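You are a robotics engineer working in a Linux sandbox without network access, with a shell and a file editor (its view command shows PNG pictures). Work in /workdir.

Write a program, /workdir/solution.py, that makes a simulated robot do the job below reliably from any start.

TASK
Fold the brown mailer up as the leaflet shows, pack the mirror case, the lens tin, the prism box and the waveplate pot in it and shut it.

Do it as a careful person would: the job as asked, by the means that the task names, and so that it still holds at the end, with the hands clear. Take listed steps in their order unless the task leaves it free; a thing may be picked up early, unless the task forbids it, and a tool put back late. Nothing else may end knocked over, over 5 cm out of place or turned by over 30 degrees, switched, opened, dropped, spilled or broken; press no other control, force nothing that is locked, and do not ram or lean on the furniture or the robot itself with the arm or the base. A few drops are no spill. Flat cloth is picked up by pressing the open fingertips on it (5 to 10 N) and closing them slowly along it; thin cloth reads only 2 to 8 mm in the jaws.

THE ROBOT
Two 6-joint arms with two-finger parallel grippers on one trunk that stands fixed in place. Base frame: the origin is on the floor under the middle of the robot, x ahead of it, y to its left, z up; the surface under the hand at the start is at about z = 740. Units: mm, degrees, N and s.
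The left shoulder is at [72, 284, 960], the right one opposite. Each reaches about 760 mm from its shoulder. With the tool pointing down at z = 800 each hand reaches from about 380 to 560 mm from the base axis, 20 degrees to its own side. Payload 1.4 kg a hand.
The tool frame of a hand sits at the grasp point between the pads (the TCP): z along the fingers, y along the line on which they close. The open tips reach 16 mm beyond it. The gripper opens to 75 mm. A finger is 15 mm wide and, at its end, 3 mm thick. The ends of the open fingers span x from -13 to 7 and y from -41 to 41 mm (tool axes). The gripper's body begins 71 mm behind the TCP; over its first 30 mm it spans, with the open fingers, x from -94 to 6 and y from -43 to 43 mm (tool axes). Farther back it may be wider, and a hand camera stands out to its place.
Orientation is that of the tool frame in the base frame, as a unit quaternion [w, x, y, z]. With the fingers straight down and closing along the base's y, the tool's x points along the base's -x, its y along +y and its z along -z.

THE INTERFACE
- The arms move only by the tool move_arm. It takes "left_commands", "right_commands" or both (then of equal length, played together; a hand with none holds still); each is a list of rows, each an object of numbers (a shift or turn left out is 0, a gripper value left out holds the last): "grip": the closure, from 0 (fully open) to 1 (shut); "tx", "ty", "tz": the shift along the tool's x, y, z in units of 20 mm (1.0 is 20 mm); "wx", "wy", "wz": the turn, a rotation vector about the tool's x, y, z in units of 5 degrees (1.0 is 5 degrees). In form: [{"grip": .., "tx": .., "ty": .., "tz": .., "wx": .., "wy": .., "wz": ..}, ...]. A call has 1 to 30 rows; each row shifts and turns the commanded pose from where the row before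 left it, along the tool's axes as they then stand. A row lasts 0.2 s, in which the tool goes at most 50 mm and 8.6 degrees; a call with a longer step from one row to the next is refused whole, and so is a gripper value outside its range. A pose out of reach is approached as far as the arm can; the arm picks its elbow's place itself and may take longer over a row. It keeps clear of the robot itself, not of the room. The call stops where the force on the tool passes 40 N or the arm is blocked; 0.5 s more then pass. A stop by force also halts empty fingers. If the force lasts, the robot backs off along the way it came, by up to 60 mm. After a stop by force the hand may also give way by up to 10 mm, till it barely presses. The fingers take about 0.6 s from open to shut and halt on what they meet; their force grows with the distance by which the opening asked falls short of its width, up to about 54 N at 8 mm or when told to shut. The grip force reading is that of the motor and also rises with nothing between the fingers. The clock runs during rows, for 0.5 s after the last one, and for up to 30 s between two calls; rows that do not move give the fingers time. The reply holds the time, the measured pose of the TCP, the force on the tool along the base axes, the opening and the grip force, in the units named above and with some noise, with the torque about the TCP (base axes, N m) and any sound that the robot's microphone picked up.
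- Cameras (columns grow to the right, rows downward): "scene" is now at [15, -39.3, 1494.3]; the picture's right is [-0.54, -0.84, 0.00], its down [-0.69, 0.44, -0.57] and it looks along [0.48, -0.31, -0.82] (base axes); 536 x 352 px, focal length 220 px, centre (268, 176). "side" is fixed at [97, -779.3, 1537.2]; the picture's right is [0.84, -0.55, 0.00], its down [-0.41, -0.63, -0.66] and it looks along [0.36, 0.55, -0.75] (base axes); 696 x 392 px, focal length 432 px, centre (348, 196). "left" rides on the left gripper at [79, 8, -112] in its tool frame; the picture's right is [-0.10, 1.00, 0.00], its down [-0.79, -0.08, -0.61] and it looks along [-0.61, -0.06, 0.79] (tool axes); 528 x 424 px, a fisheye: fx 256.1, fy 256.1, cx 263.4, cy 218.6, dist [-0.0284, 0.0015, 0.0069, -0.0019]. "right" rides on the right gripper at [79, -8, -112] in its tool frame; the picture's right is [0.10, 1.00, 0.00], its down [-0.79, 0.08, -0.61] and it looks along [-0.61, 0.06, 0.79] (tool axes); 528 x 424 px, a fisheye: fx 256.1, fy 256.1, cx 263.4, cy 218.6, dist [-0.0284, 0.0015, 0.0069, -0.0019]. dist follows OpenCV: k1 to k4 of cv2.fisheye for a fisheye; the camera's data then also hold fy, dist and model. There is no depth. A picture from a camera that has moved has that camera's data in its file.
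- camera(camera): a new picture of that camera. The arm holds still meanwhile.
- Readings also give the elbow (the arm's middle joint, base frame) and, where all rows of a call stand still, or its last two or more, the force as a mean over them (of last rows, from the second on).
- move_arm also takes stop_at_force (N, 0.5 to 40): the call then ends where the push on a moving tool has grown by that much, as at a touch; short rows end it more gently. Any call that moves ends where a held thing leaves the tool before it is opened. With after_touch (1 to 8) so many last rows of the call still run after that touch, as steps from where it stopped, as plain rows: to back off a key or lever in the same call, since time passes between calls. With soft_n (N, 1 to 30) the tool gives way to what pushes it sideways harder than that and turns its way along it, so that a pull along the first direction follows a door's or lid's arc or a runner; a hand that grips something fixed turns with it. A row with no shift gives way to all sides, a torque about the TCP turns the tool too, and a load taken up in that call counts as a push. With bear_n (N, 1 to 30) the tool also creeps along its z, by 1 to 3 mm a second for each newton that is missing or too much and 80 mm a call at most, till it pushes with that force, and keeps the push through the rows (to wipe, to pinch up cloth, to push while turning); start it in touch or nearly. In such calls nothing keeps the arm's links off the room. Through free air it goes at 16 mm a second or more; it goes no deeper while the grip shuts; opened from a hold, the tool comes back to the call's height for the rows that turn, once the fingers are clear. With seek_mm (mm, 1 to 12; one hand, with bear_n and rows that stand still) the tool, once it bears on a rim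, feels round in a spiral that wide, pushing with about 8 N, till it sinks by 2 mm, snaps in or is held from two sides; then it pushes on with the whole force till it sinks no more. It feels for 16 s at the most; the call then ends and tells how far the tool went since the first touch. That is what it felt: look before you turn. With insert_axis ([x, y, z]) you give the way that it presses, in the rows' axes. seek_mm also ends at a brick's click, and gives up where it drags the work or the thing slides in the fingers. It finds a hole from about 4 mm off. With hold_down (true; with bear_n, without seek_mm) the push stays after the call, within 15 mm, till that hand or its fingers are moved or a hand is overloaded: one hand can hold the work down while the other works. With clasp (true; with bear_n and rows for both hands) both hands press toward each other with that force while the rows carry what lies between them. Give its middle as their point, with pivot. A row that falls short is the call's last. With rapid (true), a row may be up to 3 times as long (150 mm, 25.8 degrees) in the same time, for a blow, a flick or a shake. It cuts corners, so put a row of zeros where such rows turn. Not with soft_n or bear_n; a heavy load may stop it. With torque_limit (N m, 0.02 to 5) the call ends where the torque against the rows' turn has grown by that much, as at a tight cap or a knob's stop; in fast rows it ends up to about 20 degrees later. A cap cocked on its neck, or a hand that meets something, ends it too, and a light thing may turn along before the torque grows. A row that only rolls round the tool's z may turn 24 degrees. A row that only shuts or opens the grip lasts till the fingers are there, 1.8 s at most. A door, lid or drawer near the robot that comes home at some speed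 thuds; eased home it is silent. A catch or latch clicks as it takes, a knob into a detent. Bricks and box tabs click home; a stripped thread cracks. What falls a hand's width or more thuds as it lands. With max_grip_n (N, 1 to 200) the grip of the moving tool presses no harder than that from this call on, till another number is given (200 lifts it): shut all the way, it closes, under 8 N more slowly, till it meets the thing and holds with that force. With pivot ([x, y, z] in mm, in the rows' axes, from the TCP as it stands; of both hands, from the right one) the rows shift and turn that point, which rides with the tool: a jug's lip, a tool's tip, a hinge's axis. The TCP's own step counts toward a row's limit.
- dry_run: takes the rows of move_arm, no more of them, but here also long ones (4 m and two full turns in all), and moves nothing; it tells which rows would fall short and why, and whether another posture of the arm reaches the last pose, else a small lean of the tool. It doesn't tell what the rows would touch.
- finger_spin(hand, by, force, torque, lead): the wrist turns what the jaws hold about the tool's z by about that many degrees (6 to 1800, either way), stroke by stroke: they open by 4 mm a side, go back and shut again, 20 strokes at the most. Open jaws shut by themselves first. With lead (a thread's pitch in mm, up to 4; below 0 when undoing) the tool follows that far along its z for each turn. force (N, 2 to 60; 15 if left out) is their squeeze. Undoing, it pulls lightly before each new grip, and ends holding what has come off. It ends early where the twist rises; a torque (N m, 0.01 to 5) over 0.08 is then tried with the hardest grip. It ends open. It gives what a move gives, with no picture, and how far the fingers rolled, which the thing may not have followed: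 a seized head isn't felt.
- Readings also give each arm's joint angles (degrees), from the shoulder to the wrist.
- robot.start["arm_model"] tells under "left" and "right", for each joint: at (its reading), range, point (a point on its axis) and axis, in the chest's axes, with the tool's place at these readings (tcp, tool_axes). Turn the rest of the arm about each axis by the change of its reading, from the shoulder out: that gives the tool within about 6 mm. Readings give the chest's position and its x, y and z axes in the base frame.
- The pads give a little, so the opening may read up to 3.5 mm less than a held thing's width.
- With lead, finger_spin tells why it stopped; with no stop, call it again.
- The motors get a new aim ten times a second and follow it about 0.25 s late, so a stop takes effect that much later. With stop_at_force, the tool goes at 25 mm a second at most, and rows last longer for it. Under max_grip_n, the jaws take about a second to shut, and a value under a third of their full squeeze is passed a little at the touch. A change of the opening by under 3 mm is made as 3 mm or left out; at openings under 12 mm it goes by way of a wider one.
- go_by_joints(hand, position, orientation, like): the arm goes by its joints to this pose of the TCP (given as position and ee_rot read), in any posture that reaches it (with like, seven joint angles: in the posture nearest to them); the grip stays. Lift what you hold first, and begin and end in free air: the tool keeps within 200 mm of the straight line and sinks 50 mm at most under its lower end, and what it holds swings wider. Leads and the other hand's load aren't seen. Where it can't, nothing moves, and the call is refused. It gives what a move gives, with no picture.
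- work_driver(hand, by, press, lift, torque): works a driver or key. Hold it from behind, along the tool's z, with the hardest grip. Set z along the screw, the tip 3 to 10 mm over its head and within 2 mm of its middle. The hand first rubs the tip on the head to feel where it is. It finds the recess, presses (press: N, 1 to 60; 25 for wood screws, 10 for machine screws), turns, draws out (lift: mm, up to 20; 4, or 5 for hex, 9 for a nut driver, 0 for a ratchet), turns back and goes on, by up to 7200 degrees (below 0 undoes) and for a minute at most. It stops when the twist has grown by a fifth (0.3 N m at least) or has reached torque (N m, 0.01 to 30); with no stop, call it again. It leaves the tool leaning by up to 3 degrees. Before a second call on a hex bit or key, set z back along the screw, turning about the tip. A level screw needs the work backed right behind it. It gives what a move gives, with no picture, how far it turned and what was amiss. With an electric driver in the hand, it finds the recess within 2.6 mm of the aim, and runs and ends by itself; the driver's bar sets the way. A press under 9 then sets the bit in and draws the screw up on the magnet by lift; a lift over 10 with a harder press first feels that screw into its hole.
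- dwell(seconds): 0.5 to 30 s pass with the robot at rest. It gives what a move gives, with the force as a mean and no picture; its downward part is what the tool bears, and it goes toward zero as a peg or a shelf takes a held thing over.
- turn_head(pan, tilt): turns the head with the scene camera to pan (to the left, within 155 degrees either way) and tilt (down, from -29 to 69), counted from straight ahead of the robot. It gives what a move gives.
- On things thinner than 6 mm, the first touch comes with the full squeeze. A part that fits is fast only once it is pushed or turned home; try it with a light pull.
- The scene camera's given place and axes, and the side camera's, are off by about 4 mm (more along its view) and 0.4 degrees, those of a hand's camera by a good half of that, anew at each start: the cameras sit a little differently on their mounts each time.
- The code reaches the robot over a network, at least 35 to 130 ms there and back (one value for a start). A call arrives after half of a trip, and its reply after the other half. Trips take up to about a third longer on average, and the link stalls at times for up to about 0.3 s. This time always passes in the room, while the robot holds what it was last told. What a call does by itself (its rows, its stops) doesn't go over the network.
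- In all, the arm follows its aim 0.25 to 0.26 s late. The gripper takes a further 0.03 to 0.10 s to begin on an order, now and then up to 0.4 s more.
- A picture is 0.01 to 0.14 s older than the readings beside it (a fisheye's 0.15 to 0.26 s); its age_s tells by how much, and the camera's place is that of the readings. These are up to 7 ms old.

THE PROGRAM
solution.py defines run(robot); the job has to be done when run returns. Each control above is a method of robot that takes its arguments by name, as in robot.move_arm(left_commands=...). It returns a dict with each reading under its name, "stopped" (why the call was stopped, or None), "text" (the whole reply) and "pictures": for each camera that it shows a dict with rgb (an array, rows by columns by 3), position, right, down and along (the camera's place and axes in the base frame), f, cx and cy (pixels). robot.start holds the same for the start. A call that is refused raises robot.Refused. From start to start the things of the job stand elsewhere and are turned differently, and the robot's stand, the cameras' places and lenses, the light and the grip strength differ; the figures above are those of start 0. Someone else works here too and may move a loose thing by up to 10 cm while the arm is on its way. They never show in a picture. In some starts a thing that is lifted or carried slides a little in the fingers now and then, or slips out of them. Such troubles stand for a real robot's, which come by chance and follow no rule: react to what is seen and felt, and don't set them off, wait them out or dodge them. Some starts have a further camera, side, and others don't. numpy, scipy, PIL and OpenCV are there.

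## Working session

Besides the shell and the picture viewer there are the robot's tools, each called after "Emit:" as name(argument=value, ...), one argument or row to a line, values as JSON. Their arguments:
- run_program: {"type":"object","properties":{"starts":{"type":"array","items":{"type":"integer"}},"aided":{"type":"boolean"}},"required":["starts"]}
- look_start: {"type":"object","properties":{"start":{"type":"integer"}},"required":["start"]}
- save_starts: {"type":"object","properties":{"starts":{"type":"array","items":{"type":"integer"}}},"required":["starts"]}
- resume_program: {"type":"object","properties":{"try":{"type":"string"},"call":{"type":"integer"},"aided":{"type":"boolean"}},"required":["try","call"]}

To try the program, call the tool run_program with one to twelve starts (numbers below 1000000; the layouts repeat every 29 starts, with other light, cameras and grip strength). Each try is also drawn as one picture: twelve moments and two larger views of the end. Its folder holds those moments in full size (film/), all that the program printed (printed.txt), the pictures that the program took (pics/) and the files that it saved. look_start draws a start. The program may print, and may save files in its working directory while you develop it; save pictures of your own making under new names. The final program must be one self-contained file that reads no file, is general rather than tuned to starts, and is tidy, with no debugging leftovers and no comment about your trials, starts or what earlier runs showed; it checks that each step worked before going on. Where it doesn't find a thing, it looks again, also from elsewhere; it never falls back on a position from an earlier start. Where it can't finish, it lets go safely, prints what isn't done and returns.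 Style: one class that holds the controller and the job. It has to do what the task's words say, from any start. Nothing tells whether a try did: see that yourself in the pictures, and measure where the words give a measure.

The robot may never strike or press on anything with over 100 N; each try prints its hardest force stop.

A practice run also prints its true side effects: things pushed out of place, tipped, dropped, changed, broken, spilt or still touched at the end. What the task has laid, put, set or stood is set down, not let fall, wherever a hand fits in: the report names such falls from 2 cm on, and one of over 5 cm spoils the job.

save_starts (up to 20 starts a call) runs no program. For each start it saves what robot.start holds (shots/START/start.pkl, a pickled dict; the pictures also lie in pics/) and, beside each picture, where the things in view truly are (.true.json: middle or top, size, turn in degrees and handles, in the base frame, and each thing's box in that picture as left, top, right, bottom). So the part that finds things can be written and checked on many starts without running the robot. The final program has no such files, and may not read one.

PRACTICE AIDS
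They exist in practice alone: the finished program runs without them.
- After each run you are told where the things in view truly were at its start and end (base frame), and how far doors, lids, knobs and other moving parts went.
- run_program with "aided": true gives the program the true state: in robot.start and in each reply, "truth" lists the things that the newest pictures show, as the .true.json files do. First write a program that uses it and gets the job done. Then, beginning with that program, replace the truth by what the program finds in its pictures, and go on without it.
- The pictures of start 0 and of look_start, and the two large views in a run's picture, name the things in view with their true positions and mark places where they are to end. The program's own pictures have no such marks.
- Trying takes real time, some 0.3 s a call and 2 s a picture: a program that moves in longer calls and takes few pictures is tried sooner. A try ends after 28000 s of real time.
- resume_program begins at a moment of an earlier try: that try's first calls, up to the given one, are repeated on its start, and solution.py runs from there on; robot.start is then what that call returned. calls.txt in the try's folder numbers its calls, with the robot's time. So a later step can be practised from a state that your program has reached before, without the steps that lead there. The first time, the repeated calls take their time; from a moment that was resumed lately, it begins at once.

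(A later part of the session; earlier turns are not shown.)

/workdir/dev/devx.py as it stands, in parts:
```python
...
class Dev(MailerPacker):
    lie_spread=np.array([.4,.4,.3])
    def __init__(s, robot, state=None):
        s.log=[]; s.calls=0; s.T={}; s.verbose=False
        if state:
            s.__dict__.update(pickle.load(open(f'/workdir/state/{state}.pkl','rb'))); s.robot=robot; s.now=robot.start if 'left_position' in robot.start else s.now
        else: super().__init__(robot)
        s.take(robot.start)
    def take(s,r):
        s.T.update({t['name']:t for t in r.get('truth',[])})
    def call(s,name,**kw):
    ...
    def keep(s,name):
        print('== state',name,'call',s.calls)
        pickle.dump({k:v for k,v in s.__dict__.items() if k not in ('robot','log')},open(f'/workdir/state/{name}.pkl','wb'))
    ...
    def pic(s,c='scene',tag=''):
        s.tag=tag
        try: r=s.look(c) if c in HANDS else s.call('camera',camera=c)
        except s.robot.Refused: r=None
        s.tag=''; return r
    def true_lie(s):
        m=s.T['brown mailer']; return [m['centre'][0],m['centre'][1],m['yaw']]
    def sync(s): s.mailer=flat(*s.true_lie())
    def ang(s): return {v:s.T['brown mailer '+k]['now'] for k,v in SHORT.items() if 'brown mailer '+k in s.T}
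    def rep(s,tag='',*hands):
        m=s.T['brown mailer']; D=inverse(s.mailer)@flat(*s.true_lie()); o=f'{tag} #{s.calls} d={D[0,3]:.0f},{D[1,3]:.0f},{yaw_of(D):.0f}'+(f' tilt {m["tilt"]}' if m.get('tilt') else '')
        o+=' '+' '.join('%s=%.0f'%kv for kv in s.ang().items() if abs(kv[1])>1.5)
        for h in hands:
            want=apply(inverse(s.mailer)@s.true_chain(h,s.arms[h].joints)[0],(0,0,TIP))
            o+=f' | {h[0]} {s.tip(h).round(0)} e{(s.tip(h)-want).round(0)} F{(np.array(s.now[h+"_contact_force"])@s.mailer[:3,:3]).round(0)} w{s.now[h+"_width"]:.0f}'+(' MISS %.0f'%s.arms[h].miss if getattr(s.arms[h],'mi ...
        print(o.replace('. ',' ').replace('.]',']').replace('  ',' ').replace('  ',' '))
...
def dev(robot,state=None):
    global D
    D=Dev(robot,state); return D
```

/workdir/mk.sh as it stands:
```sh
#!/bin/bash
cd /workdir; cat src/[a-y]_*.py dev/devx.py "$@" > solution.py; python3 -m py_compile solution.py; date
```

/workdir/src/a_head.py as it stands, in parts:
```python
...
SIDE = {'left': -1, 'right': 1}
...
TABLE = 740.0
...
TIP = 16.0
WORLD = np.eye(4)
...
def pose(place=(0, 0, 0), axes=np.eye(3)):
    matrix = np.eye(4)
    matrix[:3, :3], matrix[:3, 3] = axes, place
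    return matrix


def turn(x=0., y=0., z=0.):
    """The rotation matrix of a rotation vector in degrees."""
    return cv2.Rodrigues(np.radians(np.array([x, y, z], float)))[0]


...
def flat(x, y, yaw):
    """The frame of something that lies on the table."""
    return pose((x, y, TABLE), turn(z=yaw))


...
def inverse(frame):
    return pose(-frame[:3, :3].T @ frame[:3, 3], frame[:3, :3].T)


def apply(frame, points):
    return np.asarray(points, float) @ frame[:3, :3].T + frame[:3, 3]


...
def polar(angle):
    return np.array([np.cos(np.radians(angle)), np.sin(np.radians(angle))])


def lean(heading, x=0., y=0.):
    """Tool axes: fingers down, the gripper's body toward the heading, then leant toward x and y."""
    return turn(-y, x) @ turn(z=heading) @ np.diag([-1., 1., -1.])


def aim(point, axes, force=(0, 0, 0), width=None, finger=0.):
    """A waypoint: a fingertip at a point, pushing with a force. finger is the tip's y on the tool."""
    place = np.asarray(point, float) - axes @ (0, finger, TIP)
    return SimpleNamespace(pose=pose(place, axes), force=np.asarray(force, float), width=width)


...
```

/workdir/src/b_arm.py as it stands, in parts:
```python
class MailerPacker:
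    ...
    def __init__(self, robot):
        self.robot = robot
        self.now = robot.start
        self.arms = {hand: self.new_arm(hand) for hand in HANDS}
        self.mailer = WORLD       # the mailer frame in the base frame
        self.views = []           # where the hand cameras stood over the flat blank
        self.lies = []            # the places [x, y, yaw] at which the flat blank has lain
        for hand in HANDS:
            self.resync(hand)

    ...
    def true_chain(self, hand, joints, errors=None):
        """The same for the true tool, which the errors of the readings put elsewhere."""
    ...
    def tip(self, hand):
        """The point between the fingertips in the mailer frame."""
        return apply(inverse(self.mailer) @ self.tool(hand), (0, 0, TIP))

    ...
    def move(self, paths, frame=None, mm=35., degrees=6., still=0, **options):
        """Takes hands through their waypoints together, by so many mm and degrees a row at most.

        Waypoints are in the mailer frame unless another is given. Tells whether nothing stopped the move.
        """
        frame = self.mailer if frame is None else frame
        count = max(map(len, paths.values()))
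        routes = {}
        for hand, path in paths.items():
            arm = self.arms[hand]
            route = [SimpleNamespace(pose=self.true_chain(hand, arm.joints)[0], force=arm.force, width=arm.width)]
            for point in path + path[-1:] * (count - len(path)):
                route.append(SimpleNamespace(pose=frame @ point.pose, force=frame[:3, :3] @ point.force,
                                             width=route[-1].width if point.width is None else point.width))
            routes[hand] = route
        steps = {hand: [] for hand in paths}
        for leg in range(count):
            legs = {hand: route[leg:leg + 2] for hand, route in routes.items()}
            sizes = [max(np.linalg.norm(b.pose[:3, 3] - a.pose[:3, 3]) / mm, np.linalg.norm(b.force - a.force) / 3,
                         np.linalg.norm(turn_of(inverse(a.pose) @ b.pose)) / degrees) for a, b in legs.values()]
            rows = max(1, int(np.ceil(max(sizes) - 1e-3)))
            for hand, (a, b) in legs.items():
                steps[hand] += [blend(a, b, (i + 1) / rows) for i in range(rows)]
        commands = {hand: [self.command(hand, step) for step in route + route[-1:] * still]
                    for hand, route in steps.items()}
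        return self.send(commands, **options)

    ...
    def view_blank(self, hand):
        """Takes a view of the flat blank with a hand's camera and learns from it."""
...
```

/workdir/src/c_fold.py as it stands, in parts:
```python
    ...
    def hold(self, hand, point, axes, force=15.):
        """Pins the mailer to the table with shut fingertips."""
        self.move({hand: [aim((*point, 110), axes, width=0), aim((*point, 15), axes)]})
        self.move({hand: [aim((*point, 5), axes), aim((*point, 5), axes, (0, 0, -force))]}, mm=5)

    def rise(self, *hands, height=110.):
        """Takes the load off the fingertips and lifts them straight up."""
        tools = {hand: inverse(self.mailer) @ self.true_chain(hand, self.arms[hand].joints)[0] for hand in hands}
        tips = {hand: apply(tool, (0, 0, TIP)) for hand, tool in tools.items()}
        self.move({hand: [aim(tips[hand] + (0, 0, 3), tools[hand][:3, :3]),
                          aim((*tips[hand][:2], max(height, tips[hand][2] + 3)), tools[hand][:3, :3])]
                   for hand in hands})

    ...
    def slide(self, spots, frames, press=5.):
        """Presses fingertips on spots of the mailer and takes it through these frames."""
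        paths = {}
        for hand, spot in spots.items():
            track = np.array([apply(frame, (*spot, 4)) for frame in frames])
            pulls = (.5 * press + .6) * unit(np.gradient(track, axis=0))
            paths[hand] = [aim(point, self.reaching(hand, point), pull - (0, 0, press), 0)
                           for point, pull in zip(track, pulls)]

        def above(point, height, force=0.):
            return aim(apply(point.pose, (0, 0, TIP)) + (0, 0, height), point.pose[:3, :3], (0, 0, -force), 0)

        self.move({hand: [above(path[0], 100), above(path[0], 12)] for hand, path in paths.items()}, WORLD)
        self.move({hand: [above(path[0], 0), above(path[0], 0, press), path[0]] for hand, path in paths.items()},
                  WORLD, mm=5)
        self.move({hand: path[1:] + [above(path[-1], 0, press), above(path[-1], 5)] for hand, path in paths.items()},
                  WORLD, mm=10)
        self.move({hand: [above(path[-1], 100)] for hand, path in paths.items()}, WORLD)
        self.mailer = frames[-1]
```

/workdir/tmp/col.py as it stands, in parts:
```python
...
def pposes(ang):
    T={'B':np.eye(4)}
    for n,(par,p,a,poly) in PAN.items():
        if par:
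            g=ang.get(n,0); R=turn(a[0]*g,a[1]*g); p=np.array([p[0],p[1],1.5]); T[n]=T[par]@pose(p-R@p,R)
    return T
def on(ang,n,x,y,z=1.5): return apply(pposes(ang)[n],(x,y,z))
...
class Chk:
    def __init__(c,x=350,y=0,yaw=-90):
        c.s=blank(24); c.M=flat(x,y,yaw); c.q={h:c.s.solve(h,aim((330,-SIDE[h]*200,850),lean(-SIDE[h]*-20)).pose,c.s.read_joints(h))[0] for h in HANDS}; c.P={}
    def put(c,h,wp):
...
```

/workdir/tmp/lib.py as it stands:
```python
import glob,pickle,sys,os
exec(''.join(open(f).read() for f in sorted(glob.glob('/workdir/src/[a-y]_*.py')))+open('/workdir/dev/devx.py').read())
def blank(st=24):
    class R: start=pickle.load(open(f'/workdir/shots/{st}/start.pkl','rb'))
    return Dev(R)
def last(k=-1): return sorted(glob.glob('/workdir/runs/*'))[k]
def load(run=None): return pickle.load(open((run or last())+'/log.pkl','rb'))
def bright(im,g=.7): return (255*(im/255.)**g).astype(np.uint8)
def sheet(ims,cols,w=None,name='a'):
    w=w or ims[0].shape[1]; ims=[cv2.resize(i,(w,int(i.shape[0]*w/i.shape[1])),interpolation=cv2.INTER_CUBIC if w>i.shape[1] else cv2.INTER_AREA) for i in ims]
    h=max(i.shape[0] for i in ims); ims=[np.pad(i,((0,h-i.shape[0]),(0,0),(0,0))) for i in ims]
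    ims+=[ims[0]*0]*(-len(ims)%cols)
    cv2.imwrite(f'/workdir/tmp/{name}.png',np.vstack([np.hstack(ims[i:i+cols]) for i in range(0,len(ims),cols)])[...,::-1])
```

```bash
cd /workdir
python3 - <<'E'
import re
p='/workdir/src/b_arm.py'; t=open(p).read()
t=t.replace("""        self.views = []  ""","""        self.side = 1             # -1 while waypoints are mirrored, for the mailer's other side
        self.views = []  """) if 'self.views = []  ' in t else t
t=t.replace("""        return apply(inverse(self.mailer) @ self.tool(hand), (0, 0, TIP))""","""        return apply(inverse(self.work()) @ self.tool(hand), (0, 0, TIP))

    def work(self):
        \"\"\"The mailer frame, mirrored to the side that is being worked on.\"\"\"
        return self.mailer @ np.diag([self.side, 1., 1., 1.])""")
t=t.replace("""        frame = self.mailer if frame is None else frame
""","""        frame = self.work() if frame is None else frame
        mirror = np.diag([1., np.sign(np.linalg.det(frame)), 1., 1.])
""")
t=t.replace("pose=frame @ point.pose, force","pose=frame @ point.pose @ mirror, force")
open(p,'w').write(t)
p='/workdir/src/c_fold.py'; t=open(p).read()
t=t.replace("""        tools = {hand: inverse(self.mailer) @ self.true_chain(hand, self.arms[hand].joints)[0] for hand in hands}
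        tips = {hand: apply(tool, (0, 0, TIP)) for hand, tool in tools.items()}
        self.move({hand: [aim(tips[hand] + (0, 0, 3), tools[hand][:3, :3]),
                          aim((*tips[hand][:2], max(height, tips[hand][2] + 3)), tools[hand][:3, :3])]
                   for hand in hands})""","""        paths = {}
        for hand in hands:
            tool = self.true_chain(hand, self.arms[hand].joints)[0]
            x, y, z = apply(tool, (0, 0, TIP))
            paths[hand] = [aim((x, y, level), tool[:3, :3]) for level in (z + 3, max(TABLE + height, z + 3))]
        self.move(paths, WORLD)""")
open(p,'w').write(t)
p='/workdir/dev/devx.py'; t=open(p).read()
t=t.replace("    lie_spread=np.array([.4,.4,.3])\n","    lie_spread=np.array([.4,.4,.3]); side=1\n")
t=t.replace("want=apply(inverse(s.mailer)@","want=apply(inverse(s.work())@").replace('@s.mailer[:3,:3]).round(0)','@s.work()[:3,:3]).round(0)')
open(p,'w').write(t)
p='/workdir/tmp/col.py'; t=open(p).read()
t=t.replace("    T={'B':np.eye(4)}\n","    T={'B':np.eye(4)}\n    if 'tilt' in ang: R=turn(-ang['tilt']); p=np.array([0,66.4,1.5]); T['B']=pose(p-R@p,R)\n")
t=t.replace("aim((330,-SIDE[h]*200,850),lean(-SIDE[h]*-20))","aim((330,-SIDE[h]*200,850),lean(0))")
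open(p,'w').write(t)
E
grep -n "self.side" src/*.py
cat > tmp/t.py <<'E'
exec(open('/workdir/tmp/col.py').read())
def fw(a,r,x=0,off=0): p=r*polar(180-a)+off*polar(270-a); return np.r_[x,-66.4+p[0],1.5+p[1]]
def bs(a,r,x=0): p=r*polar(180-a); return np.r_[x,66.4+p[0],1.5+p[1]]
def ld(a,r,x=0,off=0): p=r*polar(a)+off*polar(a-90); return np.r_[x,66.4+p[0],1.5+p[1]]
Z=(0,0,0)
c=Chk(400,30,180)
H=aim((10,105,4),lean(180,0,25),Z,0)
for a in (0,25,50):
    c(f'lift {a}',{'tilt':a,'BW':a},left=aim(bs(a,195.4,35),lean(180,0,-12),Z,30,15),right=H)
for a in (25,35,60,80):
    c(f'pinch {a}',{'tilt':a,'BW':a},left=aim(bs(a,160,35),lean(180,0,a-90),Z,40),right=H)
for a in (35,60,100):
    c(f'fw {a}',{'FW':a,'BW':35},left=aim(fw(a,28,35),lean(180,0,a-90),Z,3),right=aim((0,200,200),lean(180,0,25),Z,0))
H=aim((10,35,4),lean(180,0,25),Z,0)
for a,l in ((50,-55),(90,-35),(130,-25),(168,-20)):
    c(f'over {a}',{'FW':a,'BW':35},left=aim(fw(a,50,35,4),lean(180,0,l),Z,0),right=H)
H=aim((40,-15,4),lean(180,10,-25),Z,0)
for a,r,l in ((35,225,60),(60,225,60),(85,215,50),(90,130,40),(110,125,30),(125,125,25)):
    c(f'bw {a}',{'FW':88,'BW':a},left=H,right=aim(ld(a,r,0,4),lean(180,0,l),Z,0))
for a,r,l in ((154,120,20),):
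    c(f'bw {a}',{'FW':88,'BW':a},left=aim((100,-250,150),lean(180),Z,0),right=aim(ld(a,r,0,4),lean(180,0,l),Z,0))
E
python3 tmp/t.py
```

```text
src/b_arm.py:10:        self.side = 1             # -1 while waypoints are mirrored, for the mailer's other side
src/b_arm.py:93:        return self.mailer @ np.diag([self.side, 1., 1., 1.])
lift 0 | l q[ 19 37 109 29 79 19] tip-FW:-1 | r q[ 22 44 102 24 67 24] tip-BW:-0
lift 25 | l q[ 21 28 102 45 79 22] tip-FW:-1 | r q[ 22 44 102 24 67 24] tip-BW:-0
lift 50 | l q[28 27 87 59 79 29] tip-FW:-1 | r q[ 22 44 102 24 67 24] tip-BW:-0
pinch 25 | l q[ 4 40 117 13 25 10] | r q[ 22 44 102 24 67 24] tip-BW:-0
pinch 35 | l q[ 9 31 116 19 36 16] | r q[ 22 44 102 24 67 24] tip-BW:-0
pinch 60 | l q[25 25 99 42 63 29] | r q[ 22 44 102 24 67 24] tip-BW:-0
pinch 80 | l q[38 39 67 67 82 39] | r q[ 22 44 102 24 67 24] tip-BW:-0 | hands 64
fw 35 | l q[ 5 45 116 12 35 9] tip-FW:-0 fing-FW:-0 | r q[ 8 25 83 68 65 9]
fw 60 | l q[ 16 35 113 22 61 18] tip-FW:-0 fing-FW:-0 | r q[ 8 25 83 68 65 9]
fw 100 | l q[35 46 86 53 98 35] tip-FW:-0 fing-FW:-0 | r q[ 8 25 83 68 65 9]
over 50 | l q[ 3 41 116 18 35 5] tip-FW:0 fing-FW:1 | r q[30 48 93 25 69 33] tip-B:-0
over 90 | l q[ 15 32 113 24 56 18] tip-FW:0 | r q[30 48 93 25 69 33] tip-B:-0
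over 130 | l q[ 24 35 107 27 67 26] tip-FW:1 | r q[30 48 93 25 69 33] tip-B:-0 | hands 72
over 168 | l q[ 28 40 103 27 72 30] | r q[30 48 93 25 69 33] tip-B:-0 | hands 38
bw 35 | l q[ 29 35 119 4 74 33] tip-B:-1 fing-FW:-1 body-FW:7 | r q[-12 43 91 66 32 -23] tip-TK:-1 fing-TK:-1
bw 60 | l q[ 29 35 119 4 74 33] tip-B:-1 fing-FW:-1 body-FW:7 | r q[-2 30 94 58 30 -3] tip-TK:0
bw 85 | l q[ 29 35 119 4 74 33] tip-B:-1 fing-FW:-1 body-FW:7 | r q[15 25 92 46 42 22] tip-TK:1
bw 90 | l q[ 29 35 119 4 74 33] tip-B:-1 fing-FW:-1 body-FW:7 | r q[20 32 96 36 53 26] tip-LID:1
bw 110 | l q[ 29 35 119 4 74 33] tip-B:-1 fing-FW:-1 body-FW:7 | r q[29 37 85 42 64 32] tip-LID:1 | hands 40
bw 125 | l q[ 29 35 119 4 74 33] tip-B:-1 fing-FW:-1 body-FW:7 body-LID:-1 cyl-LID:7 cyl-TK:-1 | r q[34 43 76 46 69 36] tip-LID:1 | hands 9
bw 154 | l q[ 4 5 116 59 90 4] | r q[39 54 66 46 75 40]
```

```bash
cd /workdir && cat > tmp/t.py <<'E'
exec(open('/workdir/tmp/col.py').read())
def fw(a,r,x=0,off=0): p=r*polar(180-a)+off*polar(270-a); return np.r_[x,-66.4+p[0],1.5+p[1]]
def ld(a,r,x=0,off=0): p=r*polar(a)+off*polar(a-90); return np.r_[x,66.4+p[0],1.5+p[1]]
Z=(0,0,0)
c=Chk(400,30,180)
H=aim((30,-18,4),lean(180,0,-35),Z,0)
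for a,r,l in ((35,225,60),(110,125,35),(125,125,30)):
    c(f'bw {a}',{'FW':42,'BW':a},left=H,right=aim(ld(a,r,0,4),lean(180,0,l),Z,0))
for H in (aim((55,10,4),lean(180,30,0),Z,0),aim((55,15,4),lean(210,35,0),Z,0),aim((55,15,4),lean(240,35,0),Z,0),aim((55,20,4),lean(270,35,0),Z,0),aim((55,5,4),lean(300,30,0),Z,0)):
  for a,l in ((45,-55),(130,-30),(168,-30)):
    c(f'over {a}',{'FW':a,'BW':86},left=aim(fw(a,50,-45,4),lean(180,-0,l),Z,0),right=H)
E
python3 tmp/t.py
```

```text
bw 35 | l q[ 23 42 110 12 58 27] tip-B:-0 body-FW:8 | r q[-12 43 91 66 32 -23] tip-TK:-1 fing-TK:-1
bw 110 | l q[ 23 42 110 12 58 27] tip-B:-0 body-FW:8 | r q[27 36 89 37 59 32] tip-LID:1 | hands 60
bw 125 | l q[ 23 42 110 12 58 27] tip-B:-0 body-FW:8 | r q[32 41 81 40 65 36] tip-LID:1 | hands 28
over 45 | l q[ 2 54 90 33 35 4] tip-FW:-0 fing-FW:-0 | r q[ 54 39 107 15 114 50] tip-B:-1
over 130 | l q[18 49 84 37 62 21] tip-FW:2 | r q[ 54 39 107 15 114 50] tip-B:-1 | hands 51
over 168 | l q[21 53 83 33 62 23] tip-FW:2 | r q[ 54 39 107 15 114 50] tip-B:-1 | hands 32
over 45 | l q[ 2 54 90 33 35 4] tip-FW:-0 fing-FW:-0 | r q[ 58 41 107 11 119 23] tip-B:-1
over 130 | l q[18 49 84 37 62 21] tip-FW:2 | r q[ 58 41 107 11 119 23] tip-B:-1 | hands 32
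over 168 | l q[21 53 83 33 62 23] tip-FW:2 | r q[ 58 41 107 11 119 23] tip-B:-1 | hands 9
over 45 | l q[ 2 54 90 33 35 4] tip-FW:-0 fing-FW:-0 | r q[ 61 43 104 13 120 -4] tip-B:-1 cam-RW:2
over 130 | l q[18 49 84 37 62 21] tip-FW:2 | r q[ 61 43 104 13 120 -4] tip-B:-1 fing-FW:-1 body-RFE:11 cam-RW:2 | hands 40
over 168 | l q[21 53 83 33 62 23] tip-FW:2 | r q[ 61 43 104 13 120 -4] tip-B:-1 fing-FW:3 cam-RW:2 | hands 15
over 45 | l q[ 2 54 90 33 35 4] tip-FW:-0 fing-FW:-0 | r q[ 63 44 106 11 121 -32] tip-B:-0 cam-LID:10 cam-RW:0
over 130 | l q[18 49 84 37 62 21] tip-FW:2 | r q[ 63 44 106 11 121 -32] tip-B:-0 fing-FW:-1 fing-RFE:-1 body-RFE:2 cam-LID:10 cam-RW:0 | hands 43
over 168 | l q[21 53 83 33 62 23] tip-FW:2 | r q[ 63 44 106 11 121 -32] tip-B:-0 fing-FW:2 cam-LID:10 cam-RW:0 | hands 24
over 45 | l q[ 2 54 90 33 35 4] tip-FW:-0 fing-FW:-0 | r q[ 64 46 103 16 117 -59] tip-B:-1 cam-LID:-1 cam-RW:-1
over 130 | l q[18 49 84 37 62 21] tip-FW:2 | r q[ 64 46 103 16 117 -59] tip-B:-1 fing-FW:-1 fing-RFE:-1 body-RFE:3 cam-LID:-1 cam-RW:-1 | hands 67
over 168 | l q[21 53 83 33 62 23] tip-FW:2 | r q[ 64 46 103 16 117 -59] tip-B:-1 fing-FW:-1 cam-LID:-1 cam-RW:-1 | hands 46
```

```bash
cd /workdir && cat >> dev/devx.py <<'E'
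def yz(y0,a,r,x=0,off=0): p=r*polar(a)+off*polar(a+90); return np.r_[x,y0+p[0],1.5+p[1]]
def fyz(a,rad,tan): return np.r_[0,rad*polar(a)+tan*polar(a+90)]
E
cat > dev/e15.py <<'E'
def job(robot):
    s=dev(robot,'w24'); s.pic()
    a=np.array(s.true_lie()); b=np.array([390,-30,-45])
    s.slide({'left':(-200,0),'right':(200,0)},[flat(*(a+(b-a)*t)) for t in np.linspace(0,1,5)]); s.rep('slid'); s.sync()
    a=np.array(s.true_lie()); b=np.array([400,-40,0])
    s.slide({'left':(-60,200),'right':(60,-100)},[flat(*(a+(b-a)*t)) for t in np.linspace(0,1,5)]); s.rep('slid')
    s.lies.append(s.true_lie()); s.sync(); s.side=-1; F,L='right','left'
    s.move({F:[aim((20,-120,80),lean(180,0,-12),width=30)],L:[aim((0,110,80),lean(180,0,25))]},still=3); print(s.view_blank(F),s.view_blank(L))
    s.hold(L,(10,105),lean(180,0,25),15); s.rep('hold',L); s.keep('s24')
    w=30; A=lambda p,f=(0,0,0),l=-12:aim(p,lean(180,0,l),f,w,w/2)
    s.move({F:[A((35,-138,15))]})
    N=6
    s.move({F:[A((35,-135,2)),A((35,-135,2),(0,0,-3)),A((35,-129,2),(0,4,-3)),A((35,-129,2),(0,N,-1))]},mm=4,still=1); s.rep('edge',F)
    for a in (4,8,12,20,30,40,50,60):
        s.move({F:[A(yz(66.4,180-a,195.4,35),fyz(180-a,-N,-min(2,.7+a/9)))]},mm=8); s.rep('lift %d'%a,F)
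    s.pic('side')
    s.move({F:[A(yz(66.4,180-a,195.4,35),fyz(180-a,-n,-t)) for a,n,t in ((50,4,1.2),(40,3,.6),(30,2,0))]+[A(yz(66.4,150,225,35))]},mm=12); s.rep('down',F); s.keep('t24')
    s.pic('side')
E
./mk.sh dev/e15.py
```

```text
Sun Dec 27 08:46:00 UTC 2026
```

Emit:
resume_program(
  try="runs/014_start24",
  call=30,
  aided=true,
)

```text
start 24: the program ran to its end; ended at 102 s after 27 calls; force stops 0; side effects: wj mailer back is still touched; picture: runs/025_start24/film.png
truly, at the start (base frame, mm): brown mailer middle [378.0, -29.0, 741.0], turned -79.0 degrees; mirror case middle [577.0, 299.0, 749.0], turned -42.0 degrees; brown mailer inside top [382.0, -28.0, 743.0], turned -79.0 degrees; lens tin middle [486.0, 336.0, 749.0], turned 67.0 degrees; prism box middle [292.0, -280.0, 749.0], turned 128.0 degrees; waveplate pot middle [483.0, -475.0, 749.0], turned -160.0 degrees; brown mailer left outer wall middle [351.0, 108.0, 741.0], turned to 0.0 degrees (shut 90.0, open 0.0); brown mailer left wall top middle [345.0, 143.0, 741.0], turned to 0.0 degrees (shut 90.0, open 0.0); brown mailer right front ear middle [308.0, -180.0, 741.0], turned to -0.0 degrees (shut 90.0, open 0.0); brown mailer left front ear middle [257.0, 85.0, 741.0], turned to -0.0 degrees (shut 90.0, open 0.0); brown mailer left inner wall middle [338.0, 176.0, 741.0], turned to 0.0 degrees (shut 90.0, open 0.0); brown mailer front wall middle [282.0, -48.0, 741.0], turned to 0.0 degrees (shut 90.0, open 0.0); brown mailer right outer wall middle [404.0, -167.0, 741.0], turned to 0.0 degrees (shut 90.0, open 0.0); brown mailer right wall top middle [411.0, -201.0, 741.0], turned to 0.0 degrees (shut 90.0, open 0.0); brown mailer left back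 ear middle [447.0, 122.0, 741.0], turned to 0.0 degrees (shut 90.0, open 0.0); brown mailer right inner wall middle [417.0, -235.0, 741.0], turned to 0.0 degrees (shut 90.0, open 0.0)
truly, at the end (base frame, mm): brown mailer middle [393.0, -32.0, 746.0], turned -12.0 degrees; mirror case middle [577.0, 299.0, 749.0], turned -42.0 degrees; brown mailer inside top [394.0, -28.0, 747.0], turned -12.0 degrees; lens tin middle [486.0, 336.0, 749.0], turned 67.0 degrees; prism box middle [292.0, -280.0, 749.0], turned 128.0 degrees; waveplate pot middle [483.0, -475.0, 749.0], turned -160.0 degrees; brown mailer back wall middle [414.0, 64.0, 741.0], turned to 3.8 degrees (shut 90.0, open 0.0); brown mailer lid middle [435.0, 158.0, 742.0], turned to 0.4 degrees (shut 90.0, open 0.0); brown mailer front wall middle [372.0, -127.0, 752.0], turned to -0.2 degrees (shut 90.0, open 0.0); brown mailer left back ear middle [282.0, 92.0, 742.0], turned to 0.1 degrees (shut 90.0, open 0.0); brown mailer left lid wing middle [318.0, 186.0, 742.0], turned to 0.2 degrees (shut 90.0, open 0.0); brown mailer right back ear middle [546.0, 34.0, 742.0], turned to 0.2 degrees (shut 90.0, open 0.0); brown mailer left front ear middle [241.0, -97.0, 752.0], turned to 0.1 degrees (shut 90.0, open 0.0); brown mailer right lid wing middle [553.0, 134.0, 742.0], turned to 0.3 degrees (shut 90.0, open 0.0); brown mailer left outer wall middle [256.0, -1.0, 746.0], turned to 0.7 degrees (shut 90.0, open 0.0); brown mailer tuck flap middle [455.0, 249.0, 742.0], turned to 0.1 degrees (shut 90.0, open 0.0)
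truly, parts that move: brown mailer left outer wall turns from 90 (shut) to 0 (open) degrees: 0 at the start, 0 to 0.7 on the way, 0.7 at the end; brown mailer left wall top turns from 90 (shut) to 0 (open) degrees: 0 at the start, -0.1 to 0 on the way, -0.1 at the end; brown mailer right front ear turns from 90 (shut) to 0 (open) degrees: -0 at the start, -0 to 0.1 on the way, 0.1 at the end; brown mailer left front ear turns from 90 (shut) to 0 (open) degrees: -0 at the start, -0 to 0.2 on the way, 0.1 at the end; brown mailer left inner wall turns from 90 (shut) to 0 (open) degrees: 0 at the start, 0 to 0.1 on the way, 0.1 at the end; brown mailer front wall turns from 90 (shut) to 0 (open) degrees: 0 at the start, -0.2 to 6.7 on the way, -0.2 at the end; brown mailer right outer wall turns from 90 (shut) to 0 (open) degrees: 0 at the start, 0 to 0.2 on the way, 0.2 at the end; brown mailer right wall top turns from 90 (shut) to 0 (open) degrees: 0 at the start, -0.1 to 0 on the way, -0.1 at the end
slid #35 d=-3,-3,-4 
slid #39 d=-7,8,-12 
True True
hold #44 d=0,-0,0 | l [ 10 107 6] e[-0 2 1] F[ 0 0 17] w0
== state s24 call 44
edge #46 d=0,-0,0 | r [ 35 -115 5] e[-0 -1 -0] F[ 1 -6 1] w31
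lift 4 #47 d=-0,1,0 tilt 3 BW=3 | r [ 35 -115 15] e[ 0 -1 -3] F[-1 -6 -1] w31
lift 8 #48 d=-0,1,0 tilt 6 FW=2 BW=6 | r [ 35 -114 29] e[ 0 -1 -3] F[ 1 -5 -1] w31
lift 12 #49 d=-0,1,0 tilt 10 FW=3 BW=10 | r [ 35 -112 42] e[ 0 -2 -3] F[-0 -6 -1] w31
lift 20 #50 d=0,3,0 tilt 17 FW=6 BW=16 | r [ 36 -105 69] e[ 1 -2 -2] F[ 1 -8 -1] w31
lift 30 #51 d=0,7,0 tilt 25 FW=7 BW=25 | r [ 36 -93 98] e[ 1 -5 -5] F[ 0 -6 -0] w31
lift 40 #52 d=0,-0,0 tilt 4 BW=4 | r [ 25 -39 134] e[-10 30 4] F[ 1 -1 -0] w31
lift 50 #53 d=0,-0,0 tilt 4 BW=4 | r [ 29 -19 154] e[-6 26 -1] F[ 1 -1 -0] w31
lift 60 #54 d=0,-0,0 tilt 4 BW=4 | r [ 30 5 167] e[-5 21 -7] F[ 1 -2 -0] w31
down #56 d=0,-0,0 tilt 4 BW=4 | r [ 35 -112 116] e[ 0 2 -1] F[-1 1 0] w31
== state t24 call 56
```

```bash
cd /workdir && cat > dev/e16.py <<'E'
def job(robot):
    s=dev(robot,'s24'); F,L='right','left'
    w=30; A=lambda p,f=(0,0,0),l=-12:aim(p,lean(180,0,l),f,w,w/2)
    H=lambda f:aim((10,105,5),lean(180,0,25),f)
    s.move({F:[A((35,-138,15))]})
    N=10
    s.move({F:[A((35,-135,2)),A((35,-135,2),(0,0,-3)),A((35,-129,2),(0,4,-3)),A((35,-129,2),(0,N,-1))],L:[H((0,0,-15))]*3+[H((0,-4,-17))]},mm=4,still=1); s.rep('edge',F,L)
    for a in (8,20,30,40,50,60,70):
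        s.move({F:[A(yz(66.4,180-a,195.4,35),fyz(180-a,-N,-min(2,.7+a/9)))]},mm=8); s.rep('lift %d'%a,F)
    s.pic('side')
    s.move({F:[A(yz(66.4,180-a,195.4,35),fyz(180-a,-n,-t)) for a,n,t in ((60,8,1.2),(50,6,.9),(40,4,.4),(30,2,0))]+[A(yz(66.4,150,225,35))],L:[H((0,-3,-16)),H((0,0,-15))]},mm=12); s.rep('down',F); s.keep('t24')
    s.pic('side')
    a=s.ang()['BW']
    G=lambda a,r,w,f=(0,0,0):aim(yz(66.4,180-a,r,35),lean(180,0,a-90),f,w)
    s.move({F:[G(a,230,60),G(a,160,60)]},mm=25); s.rep('around',F)
    s.move({F:[G(a,160,0)]},still=3); s.rep('pinched',F)
    s.move({F:[G(b,160,0,fyz(180-b,0,-1.5)) for b in np.linspace(a,85,6)]},mm=20); s.rep('up',F); s.pic('side')
    s.move({F:[G(b,160,0) for b in np.linspace(85,40,5)]},mm=20); s.rep('back',F)
    s.rise(L,height=20); s.move({L:[aim((10,150,190),lean(180,0,25))]}); s.rep('free',F); s.pic('side')
    K=lambda t,a,f=(0,0,0):aim(yz(66.4,180-t,132.8,35)+yz(0,180-t-a,27.2)-(0,0,1.5),lean(180,0,t+a-90),f,0)
    for t,a in ((30,10),(15,25),(0,45),(0,60),(0,80),(0,100)):
        s.move({F:[K(t,a,(0,0,-2*min(1,a/12)))]},mm=15); s.rep(f'fold {t} {a}',F)
    s.pic('side')
    s.move({F:[K(0,75),K(0,52)]},mm=15); s.rep('back',F)
    s.move({F:[aim(yz(-66.4,128,27.2,35),lean(180,0,-38),width=30),aim(yz(-66.4,128,110,35),lean(180,0,-38),width=30)]},mm=25); s.rep('off',F); s.keep('u24')
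    s.pic('side')
E
./mk.sh dev/e16.py
```

```text
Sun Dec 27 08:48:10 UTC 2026
```

Emit:
resume_program(
  try="runs/025_start24",
  call=44,
  aided=true,
)

```text
start 24: the program ran to its end; ended at 132 s after 30 calls; force stops 0; side effects: none; picture: runs/026_start24/film.png
truly, at the start (base frame, mm): brown mailer middle [378.0, -29.0, 741.0], turned -79.0 degrees; mirror case middle [577.0, 299.0, 749.0], turned -42.0 degrees; brown mailer inside top [382.0, -28.0, 743.0], turned -79.0 degrees; lens tin middle [486.0, 336.0, 749.0], turned 67.0 degrees; prism box middle [292.0, -280.0, 749.0], turned 128.0 degrees; waveplate pot middle [483.0, -475.0, 749.0], turned -160.0 degrees; brown mailer left outer wall middle [351.0, 108.0, 741.0], turned to 0.0 degrees (shut 90.0, open 0.0); brown mailer left wall top middle [345.0, 143.0, 741.0], turned to 0.0 degrees (shut 90.0, open 0.0); brown mailer right front ear middle [308.0, -180.0, 741.0], turned to -0.0 degrees (shut 90.0, open 0.0); brown mailer left front ear middle [257.0, 85.0, 741.0], turned to -0.0 degrees (shut 90.0, open 0.0); brown mailer left inner wall middle [338.0, 176.0, 741.0], turned to 0.0 degrees (shut 90.0, open 0.0); brown mailer front wall middle [282.0, -48.0, 741.0], turned to 0.0 degrees (shut 90.0, open 0.0); brown mailer right outer wall middle [404.0, -167.0, 741.0], turned to 0.0 degrees (shut 90.0, open 0.0); brown mailer right wall top middle [411.0, -201.0, 741.0], turned to 0.0 degrees (shut 90.0, open 0.0); brown mailer left back ear middle [447.0, 122.0, 741.0], turned to 0.0 degrees (shut 90.0, open 0.0); brown mailer right inner wall middle [417.0, -235.0, 741.0], turned to 0.0 degrees (shut 90.0, open 0.0)
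truly, at the end (base frame, mm): brown mailer middle [393.0, -32.0, 742.0], turned -11.0 degrees; mirror case middle [577.0, 299.0, 749.0], turned -42.0 degrees; brown mailer inside top [394.0, -29.0, 743.0], turned -11.0 degrees; lens tin middle [486.0, 336.0, 749.0], turned 67.0 degrees; prism box middle [306.0, -220.0, 760.0], turned 131.0 degrees; waveplate pot middle [483.0, -475.0, 749.0], turned -160.0 degrees; brown mailer front wall middle [374.0, -128.0, 743.0], turned to 2.6 degrees (shut 90.0, open 0.0); brown mailer left front ear middle [242.0, -101.0, 743.0], turned to 0.1 degrees (shut 90.0, open 0.0); brown mailer left outer wall middle [256.0, -5.0, 742.0], turned to 0.3 degrees (shut 90.0, open 0.0); brown mailer lid middle [432.0, 158.0, 752.0], turned to -0.5 degrees (shut 90.0, open 0.0); brown mailer right front ear middle [507.0, -154.0, 743.0], turned to 0.2 degrees (shut 90.0, open 0.0); brown mailer left wall top middle [222.0, 2.0, 742.0], turned to -0.3 degrees (shut 90.0, open 0.0); brown mailer back wall middle [413.0, 64.0, 744.0], turned to 4.9 degrees (shut 90.0, open 0.0); brown mailer left inner wall middle [188.0, 9.0, 742.0], turned to -0.4 degrees (shut 90.0, open 0.0); brown mailer left lid wing middle [314.0, 183.0, 752.0], turned to 0.2 degrees (shut 90.0, open 0.0); brown mailer tuck flap middle [450.0, 249.0, 759.0], turned to 0.1 degrees (shut 90.0, open 0.0)
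truly, parts that move: brown mailer left outer wall turns from 90 (shut) to 0 (open) degrees: 0 at the start, 0 to 0.8 on the way, 0.3 at the end; brown mailer left wall top turns from 90 (shut) to 0 (open) degrees: 0 at the start, -0.9 to 0 on the way, -0.3 at the end; brown mailer right front ear turns from 90 (shut) to 0 (open) degrees: -0 at the start, -0 to 0.2 on the way, 0.2 at the end; brown mailer left front ear turns from 90 (shut) to 0 (open) degrees: -0 at the start, -0 to 0.2 on the way, 0.1 at the end; brown mailer left inner wall turns from 90 (shut) to 0 (open) degrees: 0 at the start, -0.9 to 0.1 on the way, -0.4 at the end; brown mailer front wall turns from 90 (shut) to 0 (open) degrees: 0 at the start, 0 to 8.4 on the way, 2.6 at the end; brown mailer right outer wall turns from 90 (shut) to 0 (open) degrees: 0 at the start, 0 to 0.3 on the way, 0.1 at the end; brown mailer right wall top turns from 90 (shut) to 0 (open) degrees: 0 at the start, -0.1 to 0 on the way, -0.1 at the end
edge #46 d=0,-0,0 | r [ 35 -116 4] e[ 0 -2 -1] F[ 1 -10 1] w32 | l [ 10 107 6] e[0 2 1] F[-0 5 19] w0
lift 8 #47 d=-0,1,0 tilt 6 FW=2 BW=6 | r [ 36 -115 29] e[ 1 -3 -3] F[ 1 -10 -0] w32
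lift 20 #48 d=0,3,0 tilt 16 FW=7 BW=15 | r [ 36 -107 66] e[ 1 -4 -5] F[ 1 -10 -0] w31
lift 30 #49 d=-1,7,0 tilt 25 FW=8 BW=24 | r [ 36 -93 97] e[ 1 -5 -5] F[ -0 -10 2] w31
lift 40 #50 d=0,-0,-1 tilt 4 FW=3 BW=4 | r [ 27 -28 135] e[-8 40 5] F[ 2 -1 -0] w31
lift 50 #51 d=0,-0,-1 tilt 4 FW=3 BW=4 | r [ 28 -8 149] e[-7 37 -5] F[ 2 -1 -1] w31
lift 60 #52 d=0,-0,-1 tilt 4 FW=3 BW=4 | r [ 30 9 160] e[ -5 25 -14] F[ 1 -1 -0] w31
lift 70 #53 d=0,-0,-1 tilt 4 FW=3 BW=4 | r [ 32 29 165] e[ -3 15 -24] F[ 1 -2 -1] w31
down #55 d=0,-0,-1 tilt 4 FW=3 BW=4 | r [ 36 -112 117] e[ 1 1 -0] F[-0 0 -0] w31
== state t24 call 55
   >> 57 right hand out of reach, approached as far as the arm can: row 14 (row 14: joint 5 at its end (1 is at the shoulder); short by 20.0 mm and 2.0 degrees)
around #57 d=0,-0,-1 tilt 4 FW=3 BW=4 | r [ 28 -157 52] e[ 0 -0 0] F[ 8 -3 31] w58 MISS 3
   >> 58 right hand out of reach, approached as far as the arm can: row 1 (row 1: joint 5 at its end (1 is at the shoulder); short by 18.0 mm and 3.0 degrees)
pinched #58 d=0,-0,-1 tilt 4 FW=3 BW=4 | r [ 28 -155 38] e[ 0 -0 0] F[ 3 -3 18] w38 MISS 3
up #59 d=0,-0,-1 tilt 4 FW=3 BW=4 | r [ 40 73 118] e[ 5 21 -43] F[ 2 -4 -1] w0
back #61 d=0,-0,-1 tilt 4 FW=3 BW=4 | r [ 39 -51 68] e[ 4 5 -36] F[-0 -0 0] w0
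free #63 d=0,-0,-1 tilt 1 FW=3 BW=4 | r [ 39 -51 68] e[ 4 5 -37] F[-1 1 1] w0
fold 30 10 #65 d=0,-0,-1 tilt 1 FW=3 BW=4 | r [ 44 -69 44] e[ 9 0 -42] F[0 0 2] w0
fold 15 25 #66 d=0,-0,-1 tilt 1 FW=3 BW=4 | r [ 44 -86 9] e[ 9 -3 -44] F[ 0 -0 1] w0
fold 0 45 #67 d=2,5,0 BW=5 | r [ 42 -82 -0] e[ 7 3 -21] F[ 1 -5 10] w0
fold 0 60 #68 d=2,9,0 BW=5 | r [ 42 -77 1] e[ 7 3 -24] F[-0 -3 8] w0
fold 0 80 #69 d=2,9,0 BW=5 | r [ 44 -76 1] e[ 9 -5 -28] F[ 1 -2 7] w0
fold 0 100 #70 d=2,9,0 BW=5 | r [ 46 -76 0] e[ 11 -15 -28] F[ 1 -4 5] w0
back #72 d=2,9,-1 BW=5 | r [ 42 -78 1] e[ 7 5 -22] F[ 1 -2 9] w0
off #73 d=0,-0,1 FW=3 BW=5 | r [ 42 -128 59] e[ 7 6 -29] F[-1 -0 -2] w30
== state u24 call 73
```

```bash
cd /workdir && cat > dev/e17.py <<'E'
def job(robot):
    s=dev(robot,'s24'); F,L='right','left'
    H=lambda f:aim((10,105,5),lean(180,0,25),f)
    N=8
    for w,l0,k in ((30,-12,0),(30,-12,1),(0,-22,1)):
        A=lambda p,f=(0,0,0),a=0:aim(p,lean(180,0,l0+k*a),f,w,w/2)
        t0=s.ang()['BW']
        s.move({F:[A((35,-150,60)),A((35,-138,15))]})
        z=2+195*np.sin(np.radians(t0))
        if t0<.5: s.move({F:[A((35,-135,2)),A((35,-135,2),(0,0,-3)),A((35,-129,2),(0,4,-3)),A((35,-129,2),(0,N,-1))],L:[H((0,0,-15))]*3+[H((0,-4,-17))]},mm=4,still=1)
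        else:
            s.move({F:[A((35,-115,z+10)),A((35,-115,4),(0,0,-3)),A((35,-137,3),(0,-1,-3)),A((35,-129,2),(0,4,-3)),A((35,-129,2),(0,N,-1))]},mm=4,still=1)
        s.rep(f'edge {w} {l0} {k}',F,L)
        for a in (8,16,24,28,31,34,37,40,45,50,60):
            s.move({F:[A(yz(66.4,180-a,195.4,35),fyz(180-a,-N,-min(2,.7+a/9)),a)]},mm=8)
            g=s.ang(); t=g['BW']; e=np.array([66.4,1.5])+132.8*polar(180-t)+62.6*polar(180-t-g['FW'])
            p=apply(inverse(s.work())@s.tool(F),(0,-w/2,TIP))
            d=p[1:]-e; print(f'  a{a} BW {t:.1f} FW {g["FW"]:.1f} x {p[0]:.1f} along {d@polar(180-t-g["FW"]):.1f} up {d@polar(90-t-g["FW"]):.1f} F',(np.array(s.now[F+"_contact_force"])@s.work()[:3,:3]).round(1))
            if t<a-15: break
        else: break
        s.move({F:[A((35,-150,150))]})
E
./mk.sh dev/e17.py
```

```text
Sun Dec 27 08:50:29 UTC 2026
```

Emit:
resume_program(
  try="runs/025_start24",
  call=44,
  aided=true,
)

```text
start 24: the program ran to its end; ended at 139 s after 34 calls; force stops 0; side effects: wj mailer back is still touched; picture: runs/027_start24/film.png
truly, at the start (base frame, mm): brown mailer middle [378.0, -29.0, 741.0], turned -79.0 degrees; mirror case middle [577.0, 299.0, 749.0], turned -42.0 degrees; brown mailer inside top [382.0, -28.0, 743.0], turned -79.0 degrees; lens tin middle [486.0, 336.0, 749.0], turned 67.0 degrees; prism box middle [292.0, -280.0, 749.0], turned 128.0 degrees; waveplate pot middle [483.0, -475.0, 749.0], turned -160.0 degrees; brown mailer left outer wall middle [351.0, 108.0, 741.0], turned to 0.0 degrees (shut 90.0, open 0.0); brown mailer left wall top middle [345.0, 143.0, 741.0], turned to 0.0 degrees (shut 90.0, open 0.0); brown mailer right front ear middle [308.0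, -180.0, 741.0], turned to -0.0 degrees (shut 90.0, open 0.0); brown mailer left front ear middle [257.0, 85.0, 741.0], turned to -0.0 degrees (shut 90.0, open 0.0); brown mailer left inner wall middle [338.0, 176.0, 741.0], turned to 0.0 degrees (shut 90.0, open 0.0); brown mailer front wall middle [282.0, -48.0, 741.0], turned to 0.0 degrees (shut 90.0, open 0.0); brown mailer right outer wall middle [404.0, -167.0, 741.0], turned to 0.0 degrees (shut 90.0, open 0.0); brown mailer right wall top middle [411.0, -201.0, 741.0], turned to 0.0 degrees (shut 90.0, open 0.0); brown mailer left back ear middle [447.0, 122.0, 741.0], turned to 0.0 degrees (shut 90.0, open 0.0); brown mailer right inner wall middle [417.0, -235.0, 741.0], turned to 0.0 degrees (shut 90.0, open 0.0)
truly, at the end (base frame, mm): brown mailer middle [393.0, -32.0, 748.0], turned -13.0 degrees; mirror case middle [577.0, 299.0, 749.0], turned -42.0 degrees; brown mailer inside top [394.0, -28.0, 749.0], turned -13.0 degrees; lens tin middle [486.0, 336.0, 749.0], turned 67.0 degrees; prism box middle [292.0, -280.0, 749.0], turned 128.0 degrees; waveplate pot middle [483.0, -475.0, 749.0], turned -160.0 degrees; brown mailer back wall middle [414.0, 63.0, 741.0], turned to 5.8 degrees (shut 90.0, open 0.0); brown mailer lid middle [435.0, 157.0, 742.0], turned to 0.4 degrees (shut 90.0, open 0.0); brown mailer left back ear middle [282.0, 91.0, 742.0], turned to 0.2 degrees (shut 90.0, open 0.0); brown mailer left lid wing middle [318.0, 185.0, 742.0], turned to 0.2 degrees (shut 90.0, open 0.0); brown mailer front wall middle [374.0, -118.0, 778.0], turned to 40.9 degrees (shut 90.0, open 0.0); brown mailer right back ear middle [545.0, 32.0, 742.0], turned to 0.2 degrees (shut 90.0, open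 0.0); brown mailer right lid wing middle [553.0, 132.0, 742.0], turned to 0.3 degrees (shut 90.0, open 0.0); brown mailer left front ear middle [242.0, -88.0, 777.0], turned to 0.1 degrees (shut 90.0, open 0.0); brown mailer left outer wall middle [256.0, -2.0, 749.0], turned to 0.8 degrees (shut 90.0, open 0.0); brown mailer tuck flap middle [455.0, 248.0, 743.0], turned to 0.1 degrees (shut 90.0, open 0.0)
truly, parts that move: brown mailer left outer wall turns from 90 (shut) to 0 (open) degrees: 0 at the start, 0 to 0.9 on the way, 0.8 at the end; brown mailer left wall top turns from 90 (shut) to 0 (open) degrees: 0 at the start, -1.9 to 0 on the way, -1.9 at the end; brown mailer right front ear turns from 90 (shut) to 0 (open) degrees: -0 at the start, -0 to 0.1 on the way, 0.1 at the end; brown mailer left front ear turns from 90 (shut) to 0 (open) degrees: -0 at the start, -0 to 0.2 on the way, 0.1 at the end; brown mailer left inner wall turns from 90 (shut) to 0 (open) degrees: 0 at the start, 0 to 0 on the way, 0 at the end; brown mailer front wall turns from 90 (shut) to 0 (open) degrees: 0 at the start, -1 to 80.8 on the way, 40.9 at the end; brown mailer right outer wall turns from 90 (shut) to 0 (open) degrees: 0 at the start, 0 to 0 on the way, 0 at the end; brown mailer right wall top turns from 90 (shut) to 0 (open) degrees: 0 at the start, 0 to 0 on the way, 0 at the end
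edge 30 -12 0 #46 d=0,-0,0 | r [ 35 -116 4] e[ 0 -1 -1] F[ 2 -8 2] w31 | l [ 10 107 6] e[0 2 1] F[-1 5 19] w0
  a8 BW 6.4 FW 2.1 x 35.9 along 1.7 up 0.8 F [-1.1 -6.6 -1.2]
  a16 BW 12.6 FW 5.1 x 36.0 along 2.3 up 1.6 F [ 0.1 -8.3 -1.2]
  a24 BW 19.8 FW 6.3 x 36.2 along 2.5 up 2.5 F [ 0.2 -8.9  0.1]
  a28 BW 23.4 FW 6.4 x 36.4 along 2.6 up 2.6 F [ 1.3 -8.4  1.6]
  a31 BW 25.5 FW 8.6 x 36.5 along 2.7 up 2.7 F [ 0.3 -8.1  1.8]
  a34 BW 25.7 FW 13.7 x 36.5 along 3.1 up 3.0 F [ 0.1 -7.7  1.1]
  a37 BW 4.8 FW -1.0 x 26.6 along -66.6 up 109.5 F [ 0.1 -2.2 -0.7]
edge 30 -12 1 #56 d=0,-0,0 tilt 2 BW=2 | r [ 36 -116 4] e[ 1 -1 -1] F[ 2 -10 3] w31 | l [ 10 107 6] e[0 2 1] F[ 0 4 19] w0
  a8 BW 8.9 FW -0.1 x 36.8 along 1.0 up -4.1 F [ 0.2 -9.5  0.1]
  a16 BW 16.3 FW 1.8 x 37.1 along 1.0 up -3.4 F [  1.8 -10.    1.7]
  a24 BW 23.3 FW 4.5 x 37.8 along 1.0 up -3.3 F [ 1.4 -8.3  1.7]
  a28 BW 25.5 FW 9.5 x 38.1 along 0.9 up -3.0 F [  2.1 -11.7   1.6]
  a31 BW 25.7 FW 15.7 x 38.5 along 0.6 up -3.2 F [ 2.3 -9.6  0.3]
  a34 BW 25.7 FW 27.0 x 38.4 along 0.1 up -3.6 F [ 1.4 -9.7  1.3]
  a37 BW 25.5 FW 43.9 x 38.7 along -0.7 up -3.6 F [ 3.1 -8.4  1.6]
  a40 BW 25.1 FW 60.1 x 39.0 along -1.9 up -3.4 F [ 1.9 -3.6  2.6]
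  a45 BW 25.5 FW 72.4 x 38.5 along -2.1 up -2.3 F [ 1.4 -5.8 -0.4]
edge 0 -22 1 #68 d=0,-0,-1 tilt 5 FW=42 BW=5 LT=-2 | r [ 30 -104 9] e[-5 25 7] F[ 1 -3 1] w0 | l [ 10 106 6] e[0 1 1] F[-0 5 19] w0
  a8 BW 14.3 FW 48.3 x 29.6 along -42.7 up -20.6 F [ 1.5 -2.3 -1.3]
  a16 BW 21.9 FW 51.1 x 28.2 along -42.0 up -16.4 F [ 1.7 -1.9 -1. ]
  a24 BW 25.4 FW 56.9 x 26.6 along -35.1 up -12.9 F [ 2.2 -4.1 -0.4]
  a28 BW 25.4 FW 61.2 x 26.4 along -28.7 up -10.5 F [ 0.5 -3.1  0. ]
  a31 BW 25.4 FW 64.2 x 26.2 along -22.3 up -8.2 F [ 2.9 -3.6 -0.8]
  a34 BW 25.5 FW 67.4 x 26.2 along -21.5 up -8.5 F [ 2.  -5.3 -1.2]
  a37 BW 25.6 FW 71.3 x 26.6 along -17.4 up -7.6 F [ 1.  -5.2 -0.9]
  a40 BW 25.4 FW 74.8 x 27.2 along -10.0 up -6.3 F [ 1.2 -6.3  0. ]
  a45 BW 25.6 FW 80.8 x 28.2 along -1.2 up -5.0 F [ 1.6 -5.7  0.1]
```

```bash
cd /workdir && head -16 $(ls -d runs/* | tail -1)/printed.txt
```

```text
edge 30 -12 0 #46 d=0,-0,0 | r [ 35 -116 4] e[ 0 -1 -1] F[ 2 -8 2] w31 | l [ 10 107 6] e[0 2 1] F[-1 5 19] w0
  a8 BW 6.4 FW 2.1 x 35.9 along 1.7 up 0.8 F [-1.1 -6.6 -1.2]
  a16 BW 12.6 FW 5.1 x 36.0 along 2.3 up 1.6 F [ 0.1 -8.3 -1.2]
  a24 BW 19.8 FW 6.3 x 36.2 along 2.5 up 2.5 F [ 0.2 -8.9  0.1]
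  a28 BW 23.4 FW 6.4 x 36.4 along 2.6 up 2.6 F [ 1.3 -8.4  1.6]
  a31 BW 25.5 FW 8.6 x 36.5 along 2.7 up 2.7 F [ 0.3 -8.1  1.8]
  a34 BW 25.7 FW 13.7 x 36.5 along 3.1 up 3.0 F [ 0.1 -7.7  1.1]
  a37 BW 4.8 FW -1.0 x 26.6 along -66.6 up 109.5 F [ 0.1 -2.2 -0.7]
edge 30 -12 1 #56 d=0,-0,0 tilt 2 BW=2 | r [ 36 -116 4] e[ 1 -1 -1] F[ 2 -10 3] w31 | l [ 10 107 6] e[0 2 1] F[ 0 4 19] w0
  a8 BW 8.9 FW -0.1 x 36.8 along 1.0 up -4.1 F [ 0.2 -9.5  0.1]
  a16 BW 16.3 FW 1.8 x 37.1 along 1.0 up -3.4 F [  1.8 -10.    1.7]
  a24 BW 23.3 FW 4.5 x 37.8 along 1.0 up -3.3 F [ 1.4 -8.3  1.7]
  a28 BW 25.5 FW 9.5 x 38.1 along 0.9 up -3.0 F [  2.1 -11.7   1.6]
  a31 BW 25.7 FW 15.7 x 38.5 along 0.6 up -3.2 F [ 2.3 -9.6  0.3]
  a34 BW 25.7 FW 27.0 x 38.4 along 0.1 up -3.6 F [ 1.4 -9.7  1.3]
  a37 BW 25.5 FW 43.9 x 38.7 along -0.7 up -3.6 F [ 3.1 -8.4  1.6]
```

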